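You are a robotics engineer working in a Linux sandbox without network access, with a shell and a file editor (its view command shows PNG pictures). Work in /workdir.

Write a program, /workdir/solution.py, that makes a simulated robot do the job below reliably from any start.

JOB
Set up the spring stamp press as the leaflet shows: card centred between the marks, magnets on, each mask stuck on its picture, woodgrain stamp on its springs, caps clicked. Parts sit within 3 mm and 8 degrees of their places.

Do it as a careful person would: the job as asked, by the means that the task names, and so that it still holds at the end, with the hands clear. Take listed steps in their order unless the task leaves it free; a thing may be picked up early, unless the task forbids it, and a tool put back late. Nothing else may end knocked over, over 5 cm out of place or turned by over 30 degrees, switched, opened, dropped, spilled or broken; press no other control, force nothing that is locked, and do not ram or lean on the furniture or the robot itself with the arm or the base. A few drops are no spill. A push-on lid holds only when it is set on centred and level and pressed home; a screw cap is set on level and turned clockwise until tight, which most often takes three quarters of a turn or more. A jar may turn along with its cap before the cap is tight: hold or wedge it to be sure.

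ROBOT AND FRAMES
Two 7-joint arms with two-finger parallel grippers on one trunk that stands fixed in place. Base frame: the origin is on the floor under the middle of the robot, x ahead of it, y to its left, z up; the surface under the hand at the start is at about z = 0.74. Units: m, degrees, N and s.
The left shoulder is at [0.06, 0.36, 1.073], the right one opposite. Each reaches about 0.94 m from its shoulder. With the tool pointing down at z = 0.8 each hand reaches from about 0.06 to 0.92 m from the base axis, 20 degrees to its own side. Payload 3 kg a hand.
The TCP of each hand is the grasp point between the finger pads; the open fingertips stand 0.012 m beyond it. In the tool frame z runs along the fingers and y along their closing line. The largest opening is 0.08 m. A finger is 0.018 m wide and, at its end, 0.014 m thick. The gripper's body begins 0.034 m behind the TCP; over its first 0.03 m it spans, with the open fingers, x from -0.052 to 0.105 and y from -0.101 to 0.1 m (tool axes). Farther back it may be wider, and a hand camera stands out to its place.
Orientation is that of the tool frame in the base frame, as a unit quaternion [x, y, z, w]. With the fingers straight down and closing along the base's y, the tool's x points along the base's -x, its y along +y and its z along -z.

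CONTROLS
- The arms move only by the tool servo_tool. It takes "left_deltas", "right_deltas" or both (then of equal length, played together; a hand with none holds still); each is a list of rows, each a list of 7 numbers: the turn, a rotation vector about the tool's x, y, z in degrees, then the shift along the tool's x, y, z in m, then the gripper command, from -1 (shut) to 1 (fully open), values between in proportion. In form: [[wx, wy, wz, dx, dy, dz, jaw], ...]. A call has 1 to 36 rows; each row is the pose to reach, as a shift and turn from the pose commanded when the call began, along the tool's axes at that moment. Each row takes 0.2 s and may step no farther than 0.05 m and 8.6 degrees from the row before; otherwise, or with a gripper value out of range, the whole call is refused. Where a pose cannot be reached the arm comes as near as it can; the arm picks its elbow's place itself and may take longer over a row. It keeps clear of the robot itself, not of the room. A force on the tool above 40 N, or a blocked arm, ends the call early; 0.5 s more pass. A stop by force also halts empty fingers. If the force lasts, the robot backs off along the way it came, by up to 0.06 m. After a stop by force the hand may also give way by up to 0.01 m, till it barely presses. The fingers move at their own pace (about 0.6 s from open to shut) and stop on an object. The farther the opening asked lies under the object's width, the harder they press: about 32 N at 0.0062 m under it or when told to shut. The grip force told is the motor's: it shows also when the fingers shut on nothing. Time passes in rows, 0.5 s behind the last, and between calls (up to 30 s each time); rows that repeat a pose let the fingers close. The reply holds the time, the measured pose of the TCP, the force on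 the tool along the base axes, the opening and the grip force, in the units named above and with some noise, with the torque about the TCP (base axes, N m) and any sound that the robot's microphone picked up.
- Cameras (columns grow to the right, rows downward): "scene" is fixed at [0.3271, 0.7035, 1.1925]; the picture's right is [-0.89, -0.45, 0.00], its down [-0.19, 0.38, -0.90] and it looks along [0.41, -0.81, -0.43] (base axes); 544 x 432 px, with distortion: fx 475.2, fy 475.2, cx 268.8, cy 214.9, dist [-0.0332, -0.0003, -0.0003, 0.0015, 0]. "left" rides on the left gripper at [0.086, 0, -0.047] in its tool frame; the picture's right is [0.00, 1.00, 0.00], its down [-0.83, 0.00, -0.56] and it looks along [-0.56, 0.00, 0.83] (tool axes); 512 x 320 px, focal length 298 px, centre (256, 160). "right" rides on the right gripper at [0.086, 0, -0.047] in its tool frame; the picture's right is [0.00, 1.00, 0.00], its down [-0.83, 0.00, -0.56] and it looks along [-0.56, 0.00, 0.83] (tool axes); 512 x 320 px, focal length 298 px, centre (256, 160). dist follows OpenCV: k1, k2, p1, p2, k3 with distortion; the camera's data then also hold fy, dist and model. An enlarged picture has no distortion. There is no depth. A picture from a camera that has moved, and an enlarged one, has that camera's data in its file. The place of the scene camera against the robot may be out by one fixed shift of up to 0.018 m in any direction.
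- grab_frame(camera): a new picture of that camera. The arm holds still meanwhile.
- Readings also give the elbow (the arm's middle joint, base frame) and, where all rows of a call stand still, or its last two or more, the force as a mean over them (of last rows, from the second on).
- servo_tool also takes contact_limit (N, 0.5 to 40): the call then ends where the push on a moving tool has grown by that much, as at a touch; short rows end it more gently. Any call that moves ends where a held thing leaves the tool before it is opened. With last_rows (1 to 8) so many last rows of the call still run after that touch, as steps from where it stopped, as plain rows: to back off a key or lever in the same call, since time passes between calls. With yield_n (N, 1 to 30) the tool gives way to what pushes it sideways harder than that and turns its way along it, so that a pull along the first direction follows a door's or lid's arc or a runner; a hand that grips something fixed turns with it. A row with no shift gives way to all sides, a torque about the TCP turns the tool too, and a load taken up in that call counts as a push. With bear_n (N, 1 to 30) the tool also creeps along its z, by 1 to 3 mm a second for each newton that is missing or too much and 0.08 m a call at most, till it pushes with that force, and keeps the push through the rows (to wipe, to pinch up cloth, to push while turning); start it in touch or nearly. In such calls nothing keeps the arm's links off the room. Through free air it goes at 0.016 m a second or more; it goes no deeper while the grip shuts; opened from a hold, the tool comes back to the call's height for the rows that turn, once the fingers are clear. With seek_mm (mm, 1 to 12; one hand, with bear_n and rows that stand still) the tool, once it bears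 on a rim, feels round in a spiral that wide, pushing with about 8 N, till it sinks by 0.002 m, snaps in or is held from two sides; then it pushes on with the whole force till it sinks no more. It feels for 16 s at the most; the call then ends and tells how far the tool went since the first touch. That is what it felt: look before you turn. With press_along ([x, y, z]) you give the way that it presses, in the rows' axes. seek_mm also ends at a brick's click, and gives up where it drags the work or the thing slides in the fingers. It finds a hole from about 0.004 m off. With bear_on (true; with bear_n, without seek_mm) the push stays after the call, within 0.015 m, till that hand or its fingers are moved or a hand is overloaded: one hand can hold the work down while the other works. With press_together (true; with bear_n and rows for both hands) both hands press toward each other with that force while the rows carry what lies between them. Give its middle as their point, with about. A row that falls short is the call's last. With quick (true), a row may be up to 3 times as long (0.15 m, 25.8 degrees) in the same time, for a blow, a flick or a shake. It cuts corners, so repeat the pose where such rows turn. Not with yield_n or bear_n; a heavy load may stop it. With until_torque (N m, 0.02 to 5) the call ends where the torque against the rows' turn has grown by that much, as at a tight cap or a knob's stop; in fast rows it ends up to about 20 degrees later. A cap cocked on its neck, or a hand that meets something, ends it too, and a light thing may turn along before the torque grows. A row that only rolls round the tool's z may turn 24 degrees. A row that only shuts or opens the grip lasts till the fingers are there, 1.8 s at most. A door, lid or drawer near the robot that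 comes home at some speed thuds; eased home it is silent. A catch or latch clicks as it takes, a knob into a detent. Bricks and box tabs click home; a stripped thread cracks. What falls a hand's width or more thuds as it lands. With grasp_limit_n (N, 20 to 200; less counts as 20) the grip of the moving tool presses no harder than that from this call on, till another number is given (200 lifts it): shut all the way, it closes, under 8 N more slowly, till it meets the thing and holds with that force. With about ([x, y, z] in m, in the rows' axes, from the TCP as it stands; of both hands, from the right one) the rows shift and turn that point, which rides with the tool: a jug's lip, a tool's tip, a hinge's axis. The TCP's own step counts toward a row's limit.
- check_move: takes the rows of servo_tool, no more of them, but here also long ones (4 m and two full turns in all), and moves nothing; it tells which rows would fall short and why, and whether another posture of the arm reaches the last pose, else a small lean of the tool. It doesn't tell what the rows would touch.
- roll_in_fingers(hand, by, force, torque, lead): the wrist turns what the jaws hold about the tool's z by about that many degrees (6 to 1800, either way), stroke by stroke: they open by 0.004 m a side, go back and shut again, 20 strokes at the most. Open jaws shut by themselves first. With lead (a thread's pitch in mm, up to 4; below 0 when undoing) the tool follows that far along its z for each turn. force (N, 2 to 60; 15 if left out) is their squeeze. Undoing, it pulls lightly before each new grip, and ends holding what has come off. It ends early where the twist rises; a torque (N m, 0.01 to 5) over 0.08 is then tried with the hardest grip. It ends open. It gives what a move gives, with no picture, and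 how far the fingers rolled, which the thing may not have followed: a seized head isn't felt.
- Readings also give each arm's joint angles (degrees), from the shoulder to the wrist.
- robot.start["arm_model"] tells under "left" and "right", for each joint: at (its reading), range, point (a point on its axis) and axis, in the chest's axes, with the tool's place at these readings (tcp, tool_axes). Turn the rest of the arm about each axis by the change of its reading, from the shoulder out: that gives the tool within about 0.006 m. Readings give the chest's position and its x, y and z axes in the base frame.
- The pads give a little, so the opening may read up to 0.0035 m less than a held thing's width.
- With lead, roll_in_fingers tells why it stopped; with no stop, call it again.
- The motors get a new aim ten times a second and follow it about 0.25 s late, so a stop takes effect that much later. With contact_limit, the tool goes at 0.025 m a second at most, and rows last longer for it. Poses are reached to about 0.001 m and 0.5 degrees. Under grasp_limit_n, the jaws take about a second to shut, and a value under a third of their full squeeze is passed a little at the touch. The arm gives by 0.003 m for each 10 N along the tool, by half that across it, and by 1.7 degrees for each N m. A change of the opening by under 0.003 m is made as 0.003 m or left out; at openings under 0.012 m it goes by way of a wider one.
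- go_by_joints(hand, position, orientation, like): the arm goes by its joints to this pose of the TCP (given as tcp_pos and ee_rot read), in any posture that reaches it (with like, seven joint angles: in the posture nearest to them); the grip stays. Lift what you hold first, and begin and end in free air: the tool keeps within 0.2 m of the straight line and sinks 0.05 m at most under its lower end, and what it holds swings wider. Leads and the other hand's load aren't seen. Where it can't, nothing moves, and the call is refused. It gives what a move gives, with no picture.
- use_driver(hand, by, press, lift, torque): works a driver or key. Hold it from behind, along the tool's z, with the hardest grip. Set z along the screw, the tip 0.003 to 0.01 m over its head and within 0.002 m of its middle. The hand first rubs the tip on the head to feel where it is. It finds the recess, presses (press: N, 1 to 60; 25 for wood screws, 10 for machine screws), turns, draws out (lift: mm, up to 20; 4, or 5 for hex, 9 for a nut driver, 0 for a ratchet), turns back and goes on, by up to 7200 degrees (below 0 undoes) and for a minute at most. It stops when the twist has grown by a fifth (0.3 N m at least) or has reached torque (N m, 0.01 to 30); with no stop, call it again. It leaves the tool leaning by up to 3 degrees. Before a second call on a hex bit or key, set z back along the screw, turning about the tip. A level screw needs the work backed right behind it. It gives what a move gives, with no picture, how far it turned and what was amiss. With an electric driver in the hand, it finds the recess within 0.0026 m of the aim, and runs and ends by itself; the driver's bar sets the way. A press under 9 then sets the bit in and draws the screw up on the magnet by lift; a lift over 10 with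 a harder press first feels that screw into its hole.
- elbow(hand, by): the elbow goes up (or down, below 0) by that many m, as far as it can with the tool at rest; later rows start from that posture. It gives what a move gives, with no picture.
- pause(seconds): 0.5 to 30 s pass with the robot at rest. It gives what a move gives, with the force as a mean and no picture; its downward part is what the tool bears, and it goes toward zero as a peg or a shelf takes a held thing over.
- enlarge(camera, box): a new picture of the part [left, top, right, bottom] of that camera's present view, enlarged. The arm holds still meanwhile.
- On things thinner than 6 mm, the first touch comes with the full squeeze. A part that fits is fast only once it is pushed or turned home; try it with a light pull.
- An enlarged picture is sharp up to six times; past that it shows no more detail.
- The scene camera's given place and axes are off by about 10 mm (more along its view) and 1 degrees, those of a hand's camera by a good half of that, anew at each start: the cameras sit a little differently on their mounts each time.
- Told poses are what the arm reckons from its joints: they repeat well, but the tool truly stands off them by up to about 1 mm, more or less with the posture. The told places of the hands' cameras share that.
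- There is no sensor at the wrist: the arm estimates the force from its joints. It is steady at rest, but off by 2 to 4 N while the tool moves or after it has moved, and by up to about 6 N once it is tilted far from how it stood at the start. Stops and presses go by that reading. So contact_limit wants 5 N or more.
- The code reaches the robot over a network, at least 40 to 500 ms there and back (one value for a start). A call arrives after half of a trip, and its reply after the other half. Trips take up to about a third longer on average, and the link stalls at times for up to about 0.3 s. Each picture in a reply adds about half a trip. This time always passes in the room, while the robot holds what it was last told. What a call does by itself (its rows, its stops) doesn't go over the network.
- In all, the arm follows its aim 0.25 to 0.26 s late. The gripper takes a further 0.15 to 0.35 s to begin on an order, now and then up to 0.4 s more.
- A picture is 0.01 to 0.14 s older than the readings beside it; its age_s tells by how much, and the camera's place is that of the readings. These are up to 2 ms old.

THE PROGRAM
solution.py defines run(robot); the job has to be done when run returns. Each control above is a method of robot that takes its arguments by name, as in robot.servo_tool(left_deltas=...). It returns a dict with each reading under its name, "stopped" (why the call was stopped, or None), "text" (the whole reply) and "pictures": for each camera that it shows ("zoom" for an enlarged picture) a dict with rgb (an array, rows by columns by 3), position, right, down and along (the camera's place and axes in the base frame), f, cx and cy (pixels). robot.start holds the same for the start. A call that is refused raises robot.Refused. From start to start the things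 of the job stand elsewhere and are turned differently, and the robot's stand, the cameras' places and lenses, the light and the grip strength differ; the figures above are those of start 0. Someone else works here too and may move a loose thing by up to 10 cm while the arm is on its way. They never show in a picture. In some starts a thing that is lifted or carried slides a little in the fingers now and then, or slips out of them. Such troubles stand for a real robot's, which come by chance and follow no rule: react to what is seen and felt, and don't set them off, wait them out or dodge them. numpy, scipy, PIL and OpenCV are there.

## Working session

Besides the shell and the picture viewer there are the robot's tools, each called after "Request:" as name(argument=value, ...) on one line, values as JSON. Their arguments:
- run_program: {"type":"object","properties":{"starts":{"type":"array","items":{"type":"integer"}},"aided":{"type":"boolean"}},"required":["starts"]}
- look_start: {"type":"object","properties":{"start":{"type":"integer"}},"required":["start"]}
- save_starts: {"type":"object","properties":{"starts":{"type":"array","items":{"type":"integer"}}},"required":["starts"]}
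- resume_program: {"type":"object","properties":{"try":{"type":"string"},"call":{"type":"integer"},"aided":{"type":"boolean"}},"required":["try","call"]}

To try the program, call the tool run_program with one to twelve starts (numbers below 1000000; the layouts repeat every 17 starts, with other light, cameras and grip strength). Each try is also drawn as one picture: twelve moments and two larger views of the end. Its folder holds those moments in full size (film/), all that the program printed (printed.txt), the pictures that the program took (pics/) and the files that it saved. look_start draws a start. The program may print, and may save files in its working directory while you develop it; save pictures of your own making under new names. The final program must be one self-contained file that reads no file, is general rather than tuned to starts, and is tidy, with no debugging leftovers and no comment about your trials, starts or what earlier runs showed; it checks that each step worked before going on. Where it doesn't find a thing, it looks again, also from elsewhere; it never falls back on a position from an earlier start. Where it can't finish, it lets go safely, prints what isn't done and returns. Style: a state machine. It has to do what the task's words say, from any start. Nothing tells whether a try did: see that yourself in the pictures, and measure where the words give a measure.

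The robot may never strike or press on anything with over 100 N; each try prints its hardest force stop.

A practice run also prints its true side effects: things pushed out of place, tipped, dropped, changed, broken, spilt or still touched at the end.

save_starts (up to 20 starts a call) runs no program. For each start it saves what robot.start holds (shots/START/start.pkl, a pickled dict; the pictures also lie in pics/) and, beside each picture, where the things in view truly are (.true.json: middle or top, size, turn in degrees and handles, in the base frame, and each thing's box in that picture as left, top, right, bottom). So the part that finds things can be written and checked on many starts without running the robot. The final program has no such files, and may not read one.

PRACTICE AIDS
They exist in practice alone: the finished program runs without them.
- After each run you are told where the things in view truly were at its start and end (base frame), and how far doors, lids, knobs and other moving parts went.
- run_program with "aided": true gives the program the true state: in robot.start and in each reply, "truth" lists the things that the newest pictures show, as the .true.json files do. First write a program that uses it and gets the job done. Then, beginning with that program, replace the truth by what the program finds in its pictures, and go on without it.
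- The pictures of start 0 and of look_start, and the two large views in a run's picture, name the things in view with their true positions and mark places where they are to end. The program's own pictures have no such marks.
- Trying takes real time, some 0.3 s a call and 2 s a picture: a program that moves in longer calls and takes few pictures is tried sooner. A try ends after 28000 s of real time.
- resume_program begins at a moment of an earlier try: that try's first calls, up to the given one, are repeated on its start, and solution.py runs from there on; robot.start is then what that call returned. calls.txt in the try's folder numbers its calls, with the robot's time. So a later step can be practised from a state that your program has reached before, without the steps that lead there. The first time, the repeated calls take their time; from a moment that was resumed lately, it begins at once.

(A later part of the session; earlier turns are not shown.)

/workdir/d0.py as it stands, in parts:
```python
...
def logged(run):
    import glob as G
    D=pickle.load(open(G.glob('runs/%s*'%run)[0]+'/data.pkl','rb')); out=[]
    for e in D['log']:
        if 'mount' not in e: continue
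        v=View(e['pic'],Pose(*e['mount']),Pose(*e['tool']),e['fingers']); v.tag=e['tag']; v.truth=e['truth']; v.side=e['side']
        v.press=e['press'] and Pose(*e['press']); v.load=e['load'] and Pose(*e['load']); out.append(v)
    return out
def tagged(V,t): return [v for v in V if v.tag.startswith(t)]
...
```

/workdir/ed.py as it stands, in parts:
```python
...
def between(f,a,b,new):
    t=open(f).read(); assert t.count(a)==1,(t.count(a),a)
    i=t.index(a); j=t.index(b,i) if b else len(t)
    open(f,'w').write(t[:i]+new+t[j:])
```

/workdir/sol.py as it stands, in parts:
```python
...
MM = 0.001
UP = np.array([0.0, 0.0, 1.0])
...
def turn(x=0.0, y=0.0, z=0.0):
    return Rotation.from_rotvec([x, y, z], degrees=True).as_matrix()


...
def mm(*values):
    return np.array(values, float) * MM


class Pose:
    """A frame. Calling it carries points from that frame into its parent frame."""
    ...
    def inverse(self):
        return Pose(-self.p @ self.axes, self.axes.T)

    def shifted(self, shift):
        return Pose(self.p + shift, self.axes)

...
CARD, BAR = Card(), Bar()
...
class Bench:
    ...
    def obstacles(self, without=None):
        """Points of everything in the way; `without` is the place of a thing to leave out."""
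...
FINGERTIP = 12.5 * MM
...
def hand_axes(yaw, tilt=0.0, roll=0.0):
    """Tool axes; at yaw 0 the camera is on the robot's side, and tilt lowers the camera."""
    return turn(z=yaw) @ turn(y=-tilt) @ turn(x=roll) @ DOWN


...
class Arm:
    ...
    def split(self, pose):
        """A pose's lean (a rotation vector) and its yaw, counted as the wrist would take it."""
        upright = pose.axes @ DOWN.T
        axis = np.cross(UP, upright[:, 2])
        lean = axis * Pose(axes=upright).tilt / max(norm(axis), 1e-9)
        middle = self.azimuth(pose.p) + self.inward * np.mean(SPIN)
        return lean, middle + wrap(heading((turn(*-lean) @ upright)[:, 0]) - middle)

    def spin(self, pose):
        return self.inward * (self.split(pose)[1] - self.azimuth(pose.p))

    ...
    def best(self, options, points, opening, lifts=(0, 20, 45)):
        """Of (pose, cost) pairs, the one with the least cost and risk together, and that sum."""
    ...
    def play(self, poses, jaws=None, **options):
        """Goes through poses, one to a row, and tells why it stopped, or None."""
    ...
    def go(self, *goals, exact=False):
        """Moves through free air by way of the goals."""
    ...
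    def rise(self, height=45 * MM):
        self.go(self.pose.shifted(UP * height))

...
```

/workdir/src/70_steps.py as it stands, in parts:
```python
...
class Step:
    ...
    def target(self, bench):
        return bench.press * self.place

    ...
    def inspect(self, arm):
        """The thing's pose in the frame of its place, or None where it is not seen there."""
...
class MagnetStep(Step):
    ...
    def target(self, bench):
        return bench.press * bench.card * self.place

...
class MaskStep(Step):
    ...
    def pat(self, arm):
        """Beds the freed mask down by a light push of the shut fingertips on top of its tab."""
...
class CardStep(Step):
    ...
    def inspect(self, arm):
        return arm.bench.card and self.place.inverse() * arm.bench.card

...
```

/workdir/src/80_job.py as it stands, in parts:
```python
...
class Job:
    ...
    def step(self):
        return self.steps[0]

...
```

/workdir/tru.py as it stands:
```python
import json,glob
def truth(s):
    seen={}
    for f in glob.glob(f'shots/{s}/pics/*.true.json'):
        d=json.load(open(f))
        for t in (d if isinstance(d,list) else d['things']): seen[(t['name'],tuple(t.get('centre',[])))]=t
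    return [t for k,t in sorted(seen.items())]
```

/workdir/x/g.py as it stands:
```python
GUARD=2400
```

```bash
cd /workdir; cat > t38.py <<'E'
import glob,numpy as np,collections
R=[]
for f in sorted(glob.glob('runs/043*/taps.txt')):
    pos=[]; blk=0
    for l in open(f):
        w=l.split()
        if w[0]=='#': pos.append(w[1][:2]+w[3]+''.join(x+' ' for x in w[4:])); blk+=1; continue
        R.append((f[14:-9],w[0],*map(float,w[1:]),blk))
    print(f[9:-9],' '.join(pos[:5]))
def tab(key,R):
    D=collections.defaultdict(list)
    for r in R: D[key(r)].append(r[9]<4)
    return ' | '.join('%s %d/%d'%(k,sum(v),len(v)) for k,v in sorted(D.items()))
E=[r for r in R if r[10]<=6 and r[6]<20]
for kind in ('along','across','sheet'):
    K=[r for r in E if r[1]==kind]; T=[r for r in K if r[6]>1.5]
    print(kind,'F:',tab(lambda r:int(np.digitize(r[6],[1.5,3,5,7,10])),K)); print('  depth',tab(lambda r:r[4],K)); print('  rate',tab(lambda r:r[5],T)); print('  off',tab(lambda r:r[3],T)); print('  tilt',tab(lambda r:r[2],T)); print('  prev calm',tab(lambda r:r[8]<4,T)); print('  run',tab(lambda r:r[0],T))
E
python3 t38.py
```

```text
start0 ac0(645 11 y-94)  al0(645 10 y-94)  sh10(645 10 y-94)  ac0(645 10 y-94)  al0(645 9 y-94) 
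start12 al0(647 -16 y-92)  sh10(648 -17 y-92)  ac0(648 -18 y-92)  al0(648 -18 y-91)  sh10(649 -19 y-91) 
start15 al0(650 5 y-86)  sh10(651 5 y-86)  ac0(652 4 y-86)  al0(653 3 y-86)  sh10(654 2 y-85) 
start16 al0(643 14 y-93)  ac0(645 12 y-93)  sh10(646 11 y-93)  al0(647 8 y-92)  ac0(648 7 y-92) 
start2 sh10(692 -37 y-92)  ac0(694 -38 y-92)  al0(696 -40 y-92)  sh10(698 -41 y-91)  ac0(697 -36 y-89) 
start3 ac0(643 -8 y-94)  sh5(645 -9 y-94)  al0(644 -10 y-95)  ac0(647 -7 y-6)  sh5(647 -7 y-8) 
start5 ac0(654 17 y-89)  sh10(654 17 y-89)  al0(655 16 y-89)  ac0(657 15 y-88)  sh10(658 14 y-88) 
start9 sh0(661 -146 y-89)  al5(662 -148 y-89)  ac0(663 -148 y-89)  sh0(664 -149 y-88)  al5(665 -149 y-88) 
along F: 0 12/12 | 1 22/22 | 2 39/41 | 3 25/27 | 4 20/23 | 5 2/3
  depth 1.0 14/14 | 1.7 30/31 | 2.5 29/32 | 3.5 29/29 | 5.0 18/22
  rate 0.35 33/35 | 1.0 34/37 | 4.0 41/44
  off 0.0 56/62 | 3.0 52/54
  tilt 0.0 100/108 | 5.0 8/8
  prev calm False 3/9 | True 105/107
  run 0 14/14 | 12 11/12 | 15 15/16 | 16 10/16 | 2 16/16 | 3 10/10 | 5 16/16 | 9 16/16
across F: 0 22/22 | 1 21/21 | 2 38/40 | 3 17/20 | 4 20/24 | 5 1/1
  depth 1.0 33/33 | 1.7 29/31 | 2.5 24/24 | 3.5 19/22 | 5.0 14/18
  rate 0.35 37/39 | 1.0 29/33 | 4.0 30/33
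  off 0.0 44/49 | 3.0 52/56
  tilt 0.0 96/105
  prev calm False 5/9 | True 91/96
  run 0 12/12 | 12 11/11 | 15 10/11 | 16 14/15 | 2 16/16 | 3 9/10 | 5 10/16 | 9 14/14
sheet F: 0 12/12 | 1 19/21 | 2 34/38 | 3 19/22 | 4 25/27 | 5 5/8
  depth 1.0 20/21 | 1.7 25/25 | 2.5 26/30 | 3.5 21/25 | 5.0 22/27
  rate 0.35 39/41 | 1.0 31/38 | 4.0 32/37
  off 0.0 52/58 | 3.0 50/58
  tilt 0.0 12/13 | 5.0 10/16 | 10.0 80/87
  prev calm False 7/15 | True 95/101
  run 0 13/15 | 12 13/13 | 15 10/13 | 16 15/16 | 2 16/16 | 3 10/16 | 5 13/14 | 9 12/13
```

```bash
cd /workdir && cat >> t38.py <<'E'
print()
for prev in (False,True):
    S=[r for r in R if (r[8]<4)==prev and r[6]<20 and r[10]<=14 and not (r[0] in('3','9','5') and r[10]>(3 if r[0]=='3' else 8))]
    print('PREV CALM',prev,len(S))
    for n,k in (('F',lambda r:int(np.digitize(r[6],[1.5,3,5,7,10]))),('depth',lambda r:r[4]),('rate',lambda r:r[5]),('kind',lambda r:r[1]),('off',lambda r:r[3]),('run',lambda r:r[0])): print('  ',n,tab(k,S))
for s in ('0','12','15','16','2','5','9','3'): print(s,''.join('.' if r[9]<4 else 'X' for r in R if r[0]==s)[:130], 'first',[r[8] for r in R if r[0]==s][0])
print(np.percentile([r[9] for r in R if r[9]>=4],[5,25,50,75,95]),np.percentile([r[9] for r in R if r[9]<4],[5,25,50,75,95]))
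E
python3 t38.py | sed -n '/^$/,$p'
```

```text
PREV CALM False 41
   F 0 3/6 | 1 5/7 | 2 8/15 | 3 3/6 | 4 1/4 | 5 0/3
   depth 1.0 5/8 | 1.7 9/12 | 2.5 3/9 | 3.5 2/5 | 5.0 1/7
   rate 0.35 6/10 | 1.0 6/17 | 4.0 8/14
   kind across 5/10 | along 5/13 | sheet 10/18
   off 0.0 12/23 | 3.0 8/18
   run 0 4/7 | 12 1/2 | 15 5/6 | 16 3/9 | 3 2/8 | 5 4/8 | 9 1/1
PREV CALM True 622
   F 0 70/70 | 1 125/126 | 2 191/192 | 3 95/101 | 4 118/125 | 5 7/8
   depth 1.0 124/126 | 1.7 127/127 | 2.5 132/133 | 3.5 115/119 | 5.0 108/117
   rate 0.35 211/213 | 1.0 202/209 | 4.0 193/200
   kind across 203/209 | along 208/211 | sheet 195/202
   off 0.0 309/318 | 3.0 297/304
   run 0 102/105 | 12 87/89 | 15 96/100 | 16 79/81 | 2 112/112 | 3 15/16 | 5 53/56 | 9 62/63
0 ...................XX...................................XXX.......X................................................ first 14.5
12 ...X.....................................................................................XX first 0.8
15 X...............................X.X.X..........X.......................................................... first 18.4
16 ..XXXXXX.......XX......................................................................... first 17.9
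2 .................................................................................................................................. first 0.8
5 X.XX.XXX........................X................................................................................................. first 12.4
9 ....X............................................................................................................................. first 0.8
3 .......XXXXXXX..................................................... first 12.6
[13.06 15.3  19.1  23.3  46.26] [0.5 0.7 0.8 1.  1.4]
```

```bash
cd /workdir && cat > t39.py <<'E'
from d0 import *
A=[];Y=[];A2=[]
for s in (0,12,15,16,2,5,9,3):
    run='043_start%d'%s; V=tagged(logged(run),'seat:beech'); B=[]
    for l in open('runs/%s/taps.txt'%run):
        w=l.split()
        if w[0]=='#': B.append([])
        else: B[-1].append((w[0],*map(float,w[1:])))
    P=[]
    for v in V:
        T=[t for t in v.truth if 'card panel' in t['name']]; P.append(np.array(T[0]['centre'][:2])*1e3 if T else None)
    u=(V[0].press.p-(.06,.36,0))[:2]; u/=norm(u); n=0
    for b,p,q in zip(B,P,P[1:]):
        if p is None or q is None or max(r[5] for r in b)>16 or b[0][0]=='sheet' and n>3 or n>12: n+=1; continue
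        n+=1; A.append([sum(r[3]==d for r in b) for d in (1,1.7,2.5,3.5,5)]); A2.append([sum(r[4]==d for r in b) for d in (4,1,.35)]); Y.append([(q-p)@u,(q-p)@(-u[1],u[0])])
for a in (A,A2):
    a=np.array(a,float); print(len(a),np.linalg.lstsq(a,np.array(Y),rcond=None)[0].T.round(2),'+-',np.sqrt(np.diag(np.linalg.inv(a.T@a))).round(2)*np.std(Y,0)[0].round(1))
E
python3 t39.py; for s in 4 6 7 14; do grep -o "check (.*card ([^|]*" runs/042_start$s/log.txt | sed 's/.*card//; s/ 1.0 $/)/' | tr '\n' ' '; echo; done; python3 - <<'E'
import glob,re,numpy as np
for f in sorted(glob.glob('/workdir/runs/043*/joints.txt')):
    R=[[float(x) for x in re.findall(r'-?\d+\.\d+',l.split('|')[2])] for l in open(f)]; L=[[float(x) for x in re.findall(r'-?\d+\.\d+',l.split('|')[1])] for l in open(f)]
    R=np.array(R);L=np.array(L); print(f[-18:-11],'R y',R[:,1].min(),R[:,1].max(),R[:,1].argmin(),'z',R[:,2].min(),'L y',L[:,1].min(),L[:,1].max(),'z',L[:,2].min())
E
```

```text
73 [[ 0.04  0.08 -0.01  0.13  0.25]
 [ 0.    0.01 -0.09  0.03 -0.08]] +- [0.08 0.09 0.09 0.09 0.09]
73 [[ 0.08  0.1   0.09]
 [-0.04 -0.05  0.01]] +- [0.07 0.06 0.06]
 (0.6 0.4)  (0.7 0.3)  (0.8 0.2)  (0.7 0.4)  (0.7 0.6)  (1.0 0.8) 
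 (0.8 -0.2)  (0.8 -0.2)  (0.9 -0.2)  (1.0 -0.0)  (1.2 0.2)  (1.8 0.5) 
 (-1.2 -0.2)  (-1.2 -0.3)  (-1.4 -0.2)  (-1.1 -0.2)  (-1.0 -0.0)  (-0.8 0.2) 
 (0.9 0.3)  (0.8 0.3)  (1.0 0.2)  (1.0 0.5)  (1.1 0.5)  (1.1 1.0) 
_start0 R y -0.3912 -0.1871 73 z 1.1139 L y 0.2211 0.6732 z 1.021
start12 R y -0.379 -0.201 1 z 1.1288 L y 0.2149 0.6711 z 1.0862
start15 R y -0.3771 -0.1879 87 z 1.104 L y 0.2161 0.3761 z 1.1631
start16 R y -0.3959 -0.1941 95 z 1.0982 L y 0.22 0.3702 z 1.1691
_start2 R y -0.394 -0.2051 83 z 1.1241 L y 0.194 0.36 z 1.1269
_start3 R y -0.365 -0.202 1 z 1.1171 L y 0.2179 0.3629 z 1.1342
_start5 R y -0.379 -0.182 1 z 1.104 L y 0.2241 0.364 z 1.1599
_start9 R y -0.416 -0.2349 85 z 1.1748 L y 0.1609 0.3281 z 1.0769
```

```bash
cd /workdir && cat >> t38.py <<'E'
print('ROWS')
for s in ('16','3','5'): print(s,' '.join('%s/%.1f/%.0fN%s'%(r[1][:2],r[4],r[6],'.' if r[9]<4 else 'X') for r in [r for r in R if r[0]==s][:17] if r[8]>4 or r[9]>4))
for k in ('along','across'): print(k,[(d,np.round(np.percentile([r[6] for r in E if r[1]==k and r[4]==d],[10,50,90]),1).tolist()) for d in (1,1.7,2.5,5)])
print('contact height',[(s,np.median([r[7]+r[6]*.12 for r in E if r[0]==s and r[1]!='sheet' and r[4]>2]).round(1)) for s in ('0','12','15','16','2','5','9','3')])
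E
python3 t38.py | sed -n '/ROWS/,$p' | sed 's/np.float64//g'
```

```text
ROWS
16 al/1.7/6N. al/2.5/6NX al/2.5/4NX al/5.0/8NX al/5.0/10NX al/1.7/6NX al/2.5/4NX ac/1.7/4N. ac/5.0/9NX sh/5.0/10NX
3 ac/1.7/3N. ac/5.0/9NX sh/2.5/3NX sh/2.5/4NX sh/2.5/3NX sh/2.5/3NX sh/3.5/6NX sh/3.5/4NX sh/1.7/4N.
5 ac/1.7/3NX ac/1.0/3N. ac/3.5/5NX ac/1.7/3NX ac/1.0/3N. ac/5.0/10NX ac/5.0/9NX ac/3.5/7NX sh/3.5/7N.
along [(1, [1.1, 2.3, 4.0]), (1.7, [1.0, 3.3, 5.1]), (2.5, [1.7, 4.2, 5.3]), (5, [7.1, 8.1, 10.0])]
across [(1, [0.3, 2.2, 3.8]), (1.7, [0.9, 3.1, 4.7]), (2.5, [2.0, 4.0, 5.3]), (5, [7.7, 8.9, 9.7])]
contact height [('0', (-0.5)), ('12', (-0.2)), ('15', (-0.1)), ('16', (0.7)), ('2', (1.0)), ('5', (0.3)), ('9', (0.0)), ('3', (-0.9))]
```

```bash
cd /workdir && cat > p1.py <<'E'
from ed import *
f='src/70_steps.py'
between(f,'    def pat(self, arm):','class SpringStep','''    def pat(self, arm):
        """Beds the freed mask down by ever lighter pats of the shut fingertips on top of its tab."""
        top, options = self.target(arm.bench) * Pose(mm(0, 0, 16.4)), []
        ways = [*itertools.product(range(0, 360, 30), [0]), *itertools.product((0, 180), self.TILTS)]
        for yaw, tilt in ways:
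            tip = Pose(mm(9 * np.sign(tilt), 3, 0) + (0, 0, FINGERTIP))
            tool = top * Pose(axes=hand_axes(yaw, tilt)) * tip.inverse()
            options.append((tool, abs(tilt) / 10 + abs(arm.spin(tool) - arm.spin(arm.pose)) / 90))
        tool, _ = arm.best(options, arm.bench.obstacles(), 0)
        if tool is None:
            return
        arm.jaw = 0
        arm.go(tool.shifted(UP * 10 * MM), tool.shifted(UP * 3 * MM))
        for depth, lean in zip((2.4, 2, 1.6, 1.2, 0.8, 0.4, 0), itertools.cycle((0, 1.5, -1.5))):
            leaning = top * Pose(axes=turn(y=lean)) * top.inverse() * tool
            arm.play([leaning.shifted(UP * z * MM) for z in (3, 0, *[-depth] * 5, 3)])
        arm.rise(12 * MM)


''')
f='src/80_job.py'
between(f,'        error, slack = self.card_step.inspect','        return self.check\n','''        error, slack = self.card_step.inspect(self.arm), 1 + self.slides / 5 if laying else 2.7
        if error and self.slides < 5 and all(step.thing is not BAR for step in bench.seated):
            if norm(error.p) > slack * 0.8 * MM or abs(error.yaw) > slack * 0.7:
                return self.centre
''')
E
python3 p1.py; echo "GUARD=2700" > x/g.py; ./build x/dev.py x/log.py x/g.py; N=300 timeout 400 python3 fake.py 039_start9 2>&1 | tail -5 | cut -c1-100; cat > ratio.py <<'E'
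import itertools,sys,glob
for d in sorted(glob.glob('runs/%s_*'%sys.argv[1])):
    L=[l.rsplit(None,5) for l in open(d+'/times.txt')]
    R=[(l[0].split(None,1)[1],float(l[3]),float(l[5])) for l in L if l[1]=='servo_tool']; o=''
    for k,g in itertools.groupby(R,lambda r:r[0]):
        g=list(g)
        if k.startswith('check_card') and not k.endswith(('card','magnet')): o+=' %s:%.0f'%(k.split(':')[1][:5].replace(' ',''),sum(x[2] for x in g)/max(sum(x[1] for x in g),.1))
    print(d[9:],o)
E
```

```text
calib !the press do not agree recov calib !the press do not agree recov calib !the press do not agre
```

```bash
cd /workdir && wc -l src/*.py x/dev.py x/log.py x/g.py && cat x/g.py && ls runs | tail -12
```

```text
   23 src/10_head.py
  102 src/20_geometry.py
  264 src/30_seeing.py
  356 src/40_things.py
   62 src/50_calibration.py
   92 src/55_bench.py
  311 src/60_arm.py
  439 src/70_steps.py
  318 src/80_job.py
   26 x/dev.py
   90 x/log.py
    1 x/g.py
 2084 total
GUARD=2700
042_start14
042_start4
042_start6
042_start7
043_start0
043_start12
043_start15
043_start16
043_start2
043_start3
043_start5
043_start9
```

Request:
run_program(starts=[4,6,11,13,8,1,10], aided=true)

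```text
start 4: the program ran to its end; ended at 822 s after 498 calls; force stops 0; side effects: none; picture: runs/044_start4/film.png
truly, at the start (base frame, m): spring stamp press middle [0.611, -0.074, 0.773], turned -86.0 degrees; stamped card panel middle [0.442, 0.114, 0.764], turned -97.0 degrees; blue maple mask middle [0.722, 0.108, 0.756], turned -116.0 degrees; blue birch mask middle [0.736, 0.203, 0.756], turned -71.0 degrees; blue beech mask middle [0.725, 0.156, 0.756], turned -86.0 degrees; blue large acorn mask middle [0.667, 0.196, 0.755], turned 80.0 degrees; blue small acorn mask middle [0.671, 0.111, 0.755], turned 97.0 degrees; woodgrain stamp bar middle [0.548, -0.239, 0.776], turned -89.0 degrees; coil spring middle [0.738, -0.338, 0.764], turned -67.0 degrees; red knob magnet middle [0.636, -0.38, 0.758], turned -67.0 degrees; coil spring middle [0.759, -0.388, 0.764], turned -67.0 degrees; red knob magnet middle [0.657, -0.43, 0.758], turned -67.0 degrees; yellow post cap middle [0.687, -0.359, 0.757], turned -67.0 degrees; yellow post cap middle [0.708, -0.409, 0.757], turned -67.0 degrees; green beech leaf cut-out middle [0.675, 0.292, 0.787], turned -90.0 degrees; black mask tile middle [0.705, 0.154, 0.743], turned -96.0 degrees
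truly, at the end (base frame, m): spring stamp press middle [0.611, -0.074, 0.773], turned -86.0 degrees; stamped card panel middle [0.612, -0.075, 0.756], turned -86.0 degrees; blue maple mask middle [0.653, -0.089, 0.765], turned -87.0 degrees; blue birch mask middle [0.614, -0.046, 0.765], turned -86.0 degrees; blue beech mask middle [0.6, -0.106, 0.765], turned -88.0 degrees; blue large acorn mask middle [0.573, -0.074, 0.765], turned -86.0 degrees; blue small acorn mask middle [0.557, -0.041, 0.765], turned -85.0 degrees; woodgrain stamp bar middle [0.612, -0.074, 0.8], turned -86.0 degrees; coil spring middle [0.511, -0.081, 0.768], turned -49.0 degrees; red knob magnet middle [0.663, -0.029, 0.767], turned 42.0 degrees; coil spring middle [0.711, -0.068, 0.768], turned -33.0 degrees; red knob magnet middle [0.559, -0.12, 0.767], turned -63.0 degrees; yellow post cap middle [0.511, -0.081, 0.802], turned 12.0 degrees; yellow post cap middle [0.711, -0.067, 0.802], turned 11.0 degrees; acorn cut-out middle [0.535, 0.368, 0.769], turned -90.0 degrees; toadstool cut-out middle [0.605, 0.368, 0.771], turned -90.0 degrees
large acorn mask: the large acorn mask met something above its place
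large acorn mask: the hand cannot bring the large acorn mask to its place
near spring: the fingers met something on their way to the near spring

start 6: the program ran to its end; ended at 728 s after 409 calls; force stops 0; side effects: none; picture: runs/044_start6/film.png
truly, at the start (base frame, m): spring stamp press middle [0.566, -0.064, 0.773], turned -84.0 degrees; stamped card panel middle [0.522, 0.169, 0.764], turned -94.0 degrees; blue maple mask middle [0.706, 0.092, 0.756], turned -117.0 degrees; blue birch mask middle [0.722, 0.187, 0.756], turned -72.0 degrees; blue beech mask middle [0.71, 0.14, 0.756], turned -87.0 degrees; blue large acorn mask middle [0.661, 0.174, 0.756], turned -112.0 degrees; blue small acorn mask middle [0.657, 0.1, 0.755], turned 130.0 degrees; woodgrain stamp bar middle [0.448, -0.3, 0.762], turned 7.0 degrees; coil spring middle [0.629, -0.338, 0.764], turned 71.0 degrees; red knob magnet middle [0.506, -0.327, 0.758], turned -89.0 degrees; coil spring middle [0.617, -0.378, 0.764], turned -89.0 degrees; red knob magnet middle [0.507, -0.381, 0.758], turned -89.0 degrees; yellow post cap middle [0.561, -0.325, 0.757], turned -89.0 degrees; yellow post cap middle [0.578, -0.38, 0.757], turned 168.0 degrees; stamp rest middle [0.574, -0.227, 0.75], turned -89.0 degrees; green beech leaf cut-out middle [0.675, 0.292, 0.787], turned -90.0 degrees
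truly, at the end (base frame, m): spring stamp press middle [0.565, -0.064, 0.773], turned -84.0 degrees; stamped card panel middle [0.566, -0.065, 0.756], turned -84.0 degrees; blue maple mask middle [0.607, -0.078, 0.765], turned -85.0 degrees; blue birch mask middle [0.568, -0.036, 0.765], turned -83.0 degrees; blue beech mask middle [0.555, -0.096, 0.765], turned -84.0 degrees; blue large acorn mask middle [0.526, -0.065, 0.765], turned -84.0 degrees; blue small acorn mask middle [0.508, -0.033, 0.765], turned -86.0 degrees; woodgrain stamp bar middle [0.565, -0.064, 0.8], turned 96.0 degrees; coil spring middle [0.665, -0.054, 0.768], turned 47.0 degrees; red knob magnet middle [0.515, -0.112, 0.767], turned -83.0 degrees; coil spring middle [0.466, -0.075, 0.768], turned -53.0 degrees; red knob magnet middle [0.615, -0.017, 0.767], turned 8.0 degrees; yellow post cap middle [0.466, -0.075, 0.802], turned -22.0 degrees; yellow post cap middle [0.665, -0.054, 0.802], turned -96.0 degrees; acorn cut-out middle [0.535, 0.368, 0.769], turned -90.0 degrees; toadstool cut-out middle [0.605, 0.368, 0.771], turned -90.0 degrees

start 11: the program ran to its end; ended at 273 s after 162 calls; force stops 0; side effects: none; picture: runs/044_start11/film.png
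truly, at the start (base frame, m): spring stamp press middle [0.685, -0.055, 0.773], turned -89.0 degrees; stamped card panel middle [0.562, 0.102, 0.764], turned -90.0 degrees; blue maple mask middle [0.824, 0.091, 0.756], turned -107.0 degrees; blue birch mask middle [0.823, 0.187, 0.756], turned -62.0 degrees; blue beech mask middle [0.819, 0.139, 0.756], turned -77.0 degrees; blue large acorn mask middle [0.766, 0.164, 0.756], turned -102.0 degrees; blue small acorn mask middle [0.767, 0.104, 0.756], turned -77.0 degrees; woodgrain stamp bar middle [0.707, -0.207, 0.776], turned -94.0 degrees; coil spring middle [0.804, -0.338, 0.764], turned -102.0 degrees; red knob magnet middle [0.697, -0.315, 0.758], turned -102.0 degrees; coil spring middle [0.814, -0.377, 0.764], turned -58.0 degrees; red knob magnet middle [0.67, -0.36, 0.758], turned 105.0 degrees; yellow post cap middle [0.759, -0.312, 0.757], turned -5.0 degrees; yellow post cap middle [0.765, -0.377, 0.757], turned 138.0 degrees; acorn cut-out middle [0.705, 0.292, 0.769], turned -90.0 degrees; acorn cut-out middle [0.635, 0.368, 0.769], turned -90.0 degrees
truly, at the end (base frame, m): spring stamp press middle [0.685, -0.055, 0.773], turned -89.0 degrees; stamped card panel middle [0.686, -0.055, 0.756], turned -88.0 degrees; blue maple mask middle [0.824, 0.091, 0.756], turned -107.0 degrees; blue birch mask middle [0.823, 0.187, 0.756], turned -62.0 degrees; blue beech mask middle [0.819, 0.139, 0.756], turned -77.0 degrees; blue large acorn mask middle [0.766, 0.164, 0.756], turned -102.0 degrees; blue small acorn mask middle [0.767, 0.104, 0.756], turned -77.0 degrees; woodgrain stamp bar middle [0.707, -0.207, 0.776], turned -94.0 degrees; coil spring middle [0.804, -0.338, 0.764], turned -102.0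 degrees; red knob magnet middle [0.633, -0.097, 0.767], turned -41.0 degrees; coil spring middle [0.814, -0.377, 0.764], turned -58.0 degrees; red knob magnet middle [0.739, -0.01, 0.767], turned -163.0 degrees; yellow post cap middle [0.759, -0.312, 0.757], turned -5.0 degrees; yellow post cap middle [0.765, -0.377, 0.757], turned 138.0 degrees; acorn cut-out middle [0.635, 0.368, 0.769], turned -90.0 degrees; toadstool cut-out middle [0.705, 0.368, 0.771], turned -90.0 degrees
beech mask: no grip on it is within reach and clear of its surroundings
beech mask: no grip on it is within reach and clear of its surroundings
beech mask: no grip on it is within reach and clear of its surroundings
Not done: beech mask, birch mask, maple mask, small acorn mask, large acorn mask, far spring, near spring, stamp bar, far cap, near cap

start 13: the program ran to its end; ended at 601 s after 289 calls; force stops 0; side effects: none; picture: runs/044_start13/film.png
truly, at the start (base frame, m): spring stamp press middle [0.757, 0.022, 0.773], turned -83.0 degrees; stamped card panel middle [0.609, 0.216, 0.764], turned -100.0 degrees; blue maple mask middle [0.858, 0.189, 0.756], turned -101.0 degrees; blue birch mask middle [0.847, 0.285, 0.756], turned -56.0 degrees; blue beech mask middle [0.848, 0.236, 0.756], turned -71.0 degrees; blue large acorn mask middle [0.792, 0.256, 0.756], turned -96.0 degrees; blue small acorn mask middle [0.804, 0.206, 0.755], turned -154.0 degrees; woodgrain stamp bar middle [0.742, -0.147, 0.776], turned -91.0 degrees; coil spring middle [0.765, -0.25, 0.764], turned -100.0 degrees; red knob magnet middle [0.657, -0.231, 0.758], turned -100.0 degrees; coil spring middle [0.774, -0.292, 0.764], turned -160.0 degrees; red knob magnet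 middle [0.641, -0.269, 0.758], turned -76.0 degrees; yellow post cap middle [0.704, -0.228, 0.757], turned -2.0 degrees; yellow post cap middle [0.702, -0.294, 0.757], turned -100.0 degrees; peg board middle [0.707, -0.267, 0.75], turned -100.0 degrees; stamp rest middle [0.742, -0.147, 0.75], turned -91.0 degrees
truly, at the end (base frame, m): spring stamp press middle [0.718, 0.019, 0.773], turned -82.0 degrees; stamped card panel middle [0.719, 0.019, 0.756], turned -82.0 degrees; blue maple mask middle [0.858, 0.191, 0.756], turned -101.0 degrees; blue birch mask middle [0.846, 0.286, 0.756], turned -56.0 degrees; blue beech mask middle [0.708, -0.012, 0.765], turned -82.0 degrees; blue large acorn mask middle [0.792, 0.257, 0.756], turned -96.0 degrees; blue small acorn mask middle [0.803, 0.207, 0.755], turned -154.0 degrees; woodgrain stamp bar middle [0.742, -0.147, 0.776], turned -91.0 degrees; coil spring middle [0.765, -0.25, 0.764], turned -100.0 degrees; red knob magnet middle [0.767, 0.069, 0.767], turned -76.0 degrees; coil spring middle [0.774, -0.292, 0.764], turned -160.0 degrees; red knob magnet middle [0.669, -0.03, 0.767], turned -83.0 degrees; yellow post cap middle [0.704, -0.228, 0.757], turned -2.0 degrees; yellow post cap middle [0.702, -0.294, 0.757], turned -100.0 degrees; stamp rest middle [0.742, -0.147, 0.75], turned -91.0 degrees; card rest middle [0.617, 0.214, 0.752], turned -100.0 degrees

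start 8: the program ran to its end; ended at 563 s after 350 calls; force stops 0; side effects: sp mask acorn is still touched; picture: runs/044_start8/film.png
truly, at the start (base frame, m): spring stamp press middle [0.753, 0.024, 0.773], turned -91.0 degrees; stamped card panel middle [0.668, 0.23, 0.764], turned -98.0 degrees; blue maple mask middle [0.827, 0.202, 0.756], turned -116.0 degrees; blue birch mask middle [0.842, 0.313, 0.755], turned -99.0 degrees; blue beech mask middle [0.83, 0.25, 0.756], turned -86.0 degrees; blue large acorn mask middle [0.781, 0.284, 0.756], turned -111.0 degrees; blue small acorn mask middle [0.773, 0.224, 0.756], turned -86.0 degrees; woodgrain stamp bar middle [0.738, -0.132, 0.776], turned -83.0 degrees; coil spring middle [0.808, -0.251, 0.764], turned -65.0 degrees; red knob magnet middle [0.708, -0.297, 0.758], turned -65.0 degrees; coil spring middle [0.841, -0.311, 0.764], turned 79.0 degrees; red knob magnet middle [0.73, -0.346, 0.758], turned -65.0 degrees; yellow post cap middle [0.758, -0.274, 0.757], turned -65.0 degrees; yellow post cap middle [0.78, -0.323, 0.757], turned -65.0 degrees; acorn cut-out middle [0.705, 0.392, 0.769], turned -90.0 degrees; green beech leaf cut-out middle [0.775, 0.392, 0.787], turned -90.0 degrees
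truly, at the end (base frame, m): spring stamp press middle [0.715, 0.024, 0.773], turned -91.0 degrees; stamped card panel middle [0.714, 0.025, 0.756], turned -92.0 degrees; blue maple mask middle [0.753, 0.006, 0.765], turned -91.0 degrees; blue birch mask middle [0.718, 0.053, 0.765], turned -91.0 degrees; blue beech mask middle [0.698, -0.004, 0.765], turned -92.0 degrees; blue large acorn mask middle [0.674, 0.031, 0.765], turned -92.0 degrees; blue small acorn mask middle [0.663, 0.066, 0.765], turned -92.0 degrees; woodgrain stamp bar middle [0.738, -0.132, 0.776], turned -83.0 degrees; coil spring middle [0.808, -0.251, 0.764], turned -65.0 degrees; red knob magnet middle [0.659, -0.015, 0.767], turned -67.0 degrees; coil spring middle [0.841, -0.311, 0.764], turned 79.0 degrees; red knob magnet middle [0.771, 0.067, 0.767], turned -19.0 degrees; yellow post cap middle [0.758, -0.274, 0.757], turned -65.0 degrees; yellow post cap middle [0.78, -0.323, 0.757], turned -65.0 degrees; stamp rest middle [0.738, -0.132, 0.75], turned -83.0 degrees; card rest middle [0.675, 0.23, 0.752], turned -98.0 degrees

start 1: the program ran to its end; ended at 508 s after 303 calls; force stops 0; side effects: none; picture: runs/044_start1/film.png
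truly, at the start (base frame, m): spring stamp press middle [0.607, -0.008, 0.773], turned -89.0 degrees; stamped card panel middle [0.517, 0.159, 0.764], turned -88.0 degrees; blue maple mask middle [0.722, 0.152, 0.756], turned -111.0 degrees; blue birch mask middle [0.727, 0.248, 0.756], turned -66.0 degrees; blue beech mask middle [0.72, 0.2, 0.756], turned -81.0 degrees; blue large acorn mask middle [0.668, 0.229, 0.756], turned -106.0 degrees; blue small acorn mask middle [0.666, 0.169, 0.756], turned -81.0 degrees; woodgrain stamp bar middle [0.669, -0.18, 0.776], turned -101.0 degrees; coil spring middle [0.702, -0.333, 0.764], turned -101.0 degrees; red knob magnet middle [0.6, -0.295, 0.758], turned 72.0 degrees; coil spring middle [0.692, -0.386, 0.764], turned -101.0 degrees; red knob magnet middle [0.584, -0.365, 0.758], turned -101.0 degrees; yellow post cap middle [0.648, -0.322, 0.757], turned -101.0 degrees; yellow post cap middle [0.638, -0.375, 0.757], turned -101.0 degrees; card rest middle [0.527, 0.159, 0.752], turned -88.0 degrees; stamp rest middle [0.669, -0.18, 0.75], turned -101.0 degrees
truly, at the end (base frame, m): spring stamp press middle [0.607, -0.008, 0.773], turned -89.0 degrees; stamped card panel middle [0.608, -0.008, 0.756], turned -89.0 degrees; blue maple mask middle [0.648, -0.024, 0.765], turned -89.0 degrees; blue birch mask middle [0.609, 0.02, 0.765], turned -88.0 degrees; blue beech mask middle [0.594, -0.038, 0.765], turned -88.0 degrees; blue large acorn mask middle [0.569, -0.005, 0.765], turned -89.0 degrees; blue small acorn mask middle [0.554, 0.028, 0.765], turned -89.0 degrees; woodgrain stamp bar middle [0.669, -0.18, 0.776], turned -101.0 degrees; coil spring middle [0.702, -0.333, 0.764], turned -101.0 degrees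; red knob magnet middle [0.661, 0.037, 0.767], turned 163.0 degrees; coil spring middle [0.692, -0.386, 0.764], turned -101.0 degrees; red knob magnet middle [0.552, -0.05, 0.767], turned -99.0 degrees; yellow post cap middle [0.648, -0.322, 0.757], turned -101.0 degrees; yellow post cap middle [0.638, -0.375, 0.757], turned -101.0 degrees; card rest middle [0.525, 0.159, 0.752], turned -88.0 degrees; stamp rest middle [0.669, -0.18, 0.75], turned -101.0 degrees

start 10: the program ran to its end; ended at 552 s after 332 calls; force stops 0; side effects: sp mask acorn is still touched; picture: runs/044_start10/film.png
truly, at the start (base frame, m): spring stamp press middle [0.665, 0.039, 0.773], turned -89.0 degrees; stamped card panel middle [0.656, 0.213, 0.764], turned -105.0 degrees; blue maple mask middle [0.825, 0.207, 0.756], turned -109.0 degrees; blue birch mask middle [0.846, 0.318, 0.755], turned -145.0 degrees; blue beech mask middle [0.822, 0.255, 0.756], turned -79.0 degrees; blue large acorn mask middle [0.77, 0.282, 0.756], turned -104.0 degrees; blue small acorn mask middle [0.769, 0.222, 0.756], turned -79.0 degrees; woodgrain stamp bar middle [0.718, -0.165, 0.766], turned 88.0 degrees; coil spring middle [0.803, -0.24, 0.764], turned -58.0 degrees; red knob magnet middle [0.71, -0.297, 0.758], turned -58.0 degrees; coil spring middle [0.832, -0.285, 0.764], turned -58.0 degrees; red knob magnet middle [0.738, -0.343, 0.758], turned -58.0 degrees; yellow post cap middle [0.756, -0.269, 0.757], turned -58.0 degrees; yellow post cap middle [0.785, -0.314, 0.757], turned -58.0 degrees; stamp rest middle [0.659, -0.116, 0.75], turned -91.0 degrees; peg board middle [0.771, -0.291, 0.75], turned -58.0 degrees
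truly, at the end (base frame, m): spring stamp press middle [0.665, 0.039, 0.773], turned -89.0 degrees; stamped card panel middle [0.665, 0.039, 0.756], turned -89.0 degrees; blue maple mask middle [0.705, 0.022, 0.765], turned -90.0 degrees; blue birch mask middle [0.668, 0.068, 0.765], turned -89.0 degrees; blue beech mask middle [0.651, 0.009, 0.765], turned -90.0 degrees; blue large acorn mask middle [0.658, 0.044, 0.904], turned -28.0 degrees; blue small acorn mask middle [0.611, 0.077, 0.765], turned -89.0 degrees; woodgrain stamp bar middle [0.718, -0.165, 0.766], turned 88.0 degrees; coil spring middle [0.803, -0.24, 0.764], turned -58.0 degrees; red knob magnet middle [0.719, 0.082, 0.767], turned -43.0 degrees; red knob magnet middle [0.609, -0.005, 0.767], turned -58.0 degrees; yellow post cap middle [0.756, -0.269, 0.757], turned -58.0 degrees; yellow post cap middle [0.785, -0.314, 0.757], turned -58.0 degrees; stamp rest middle [0.659, -0.116, 0.75], turned -91.0 degrees; card rest middle [0.663, 0.213, 0.752], turned -106.0 degrees; black mask tile middle [0.803, 0.252, 0.743], turned -89.0 degrees
large acorn mask: the hand cannot bring the large acorn mask to its place
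large acorn mask: the hand cannot bring the large acorn mask to its place
```

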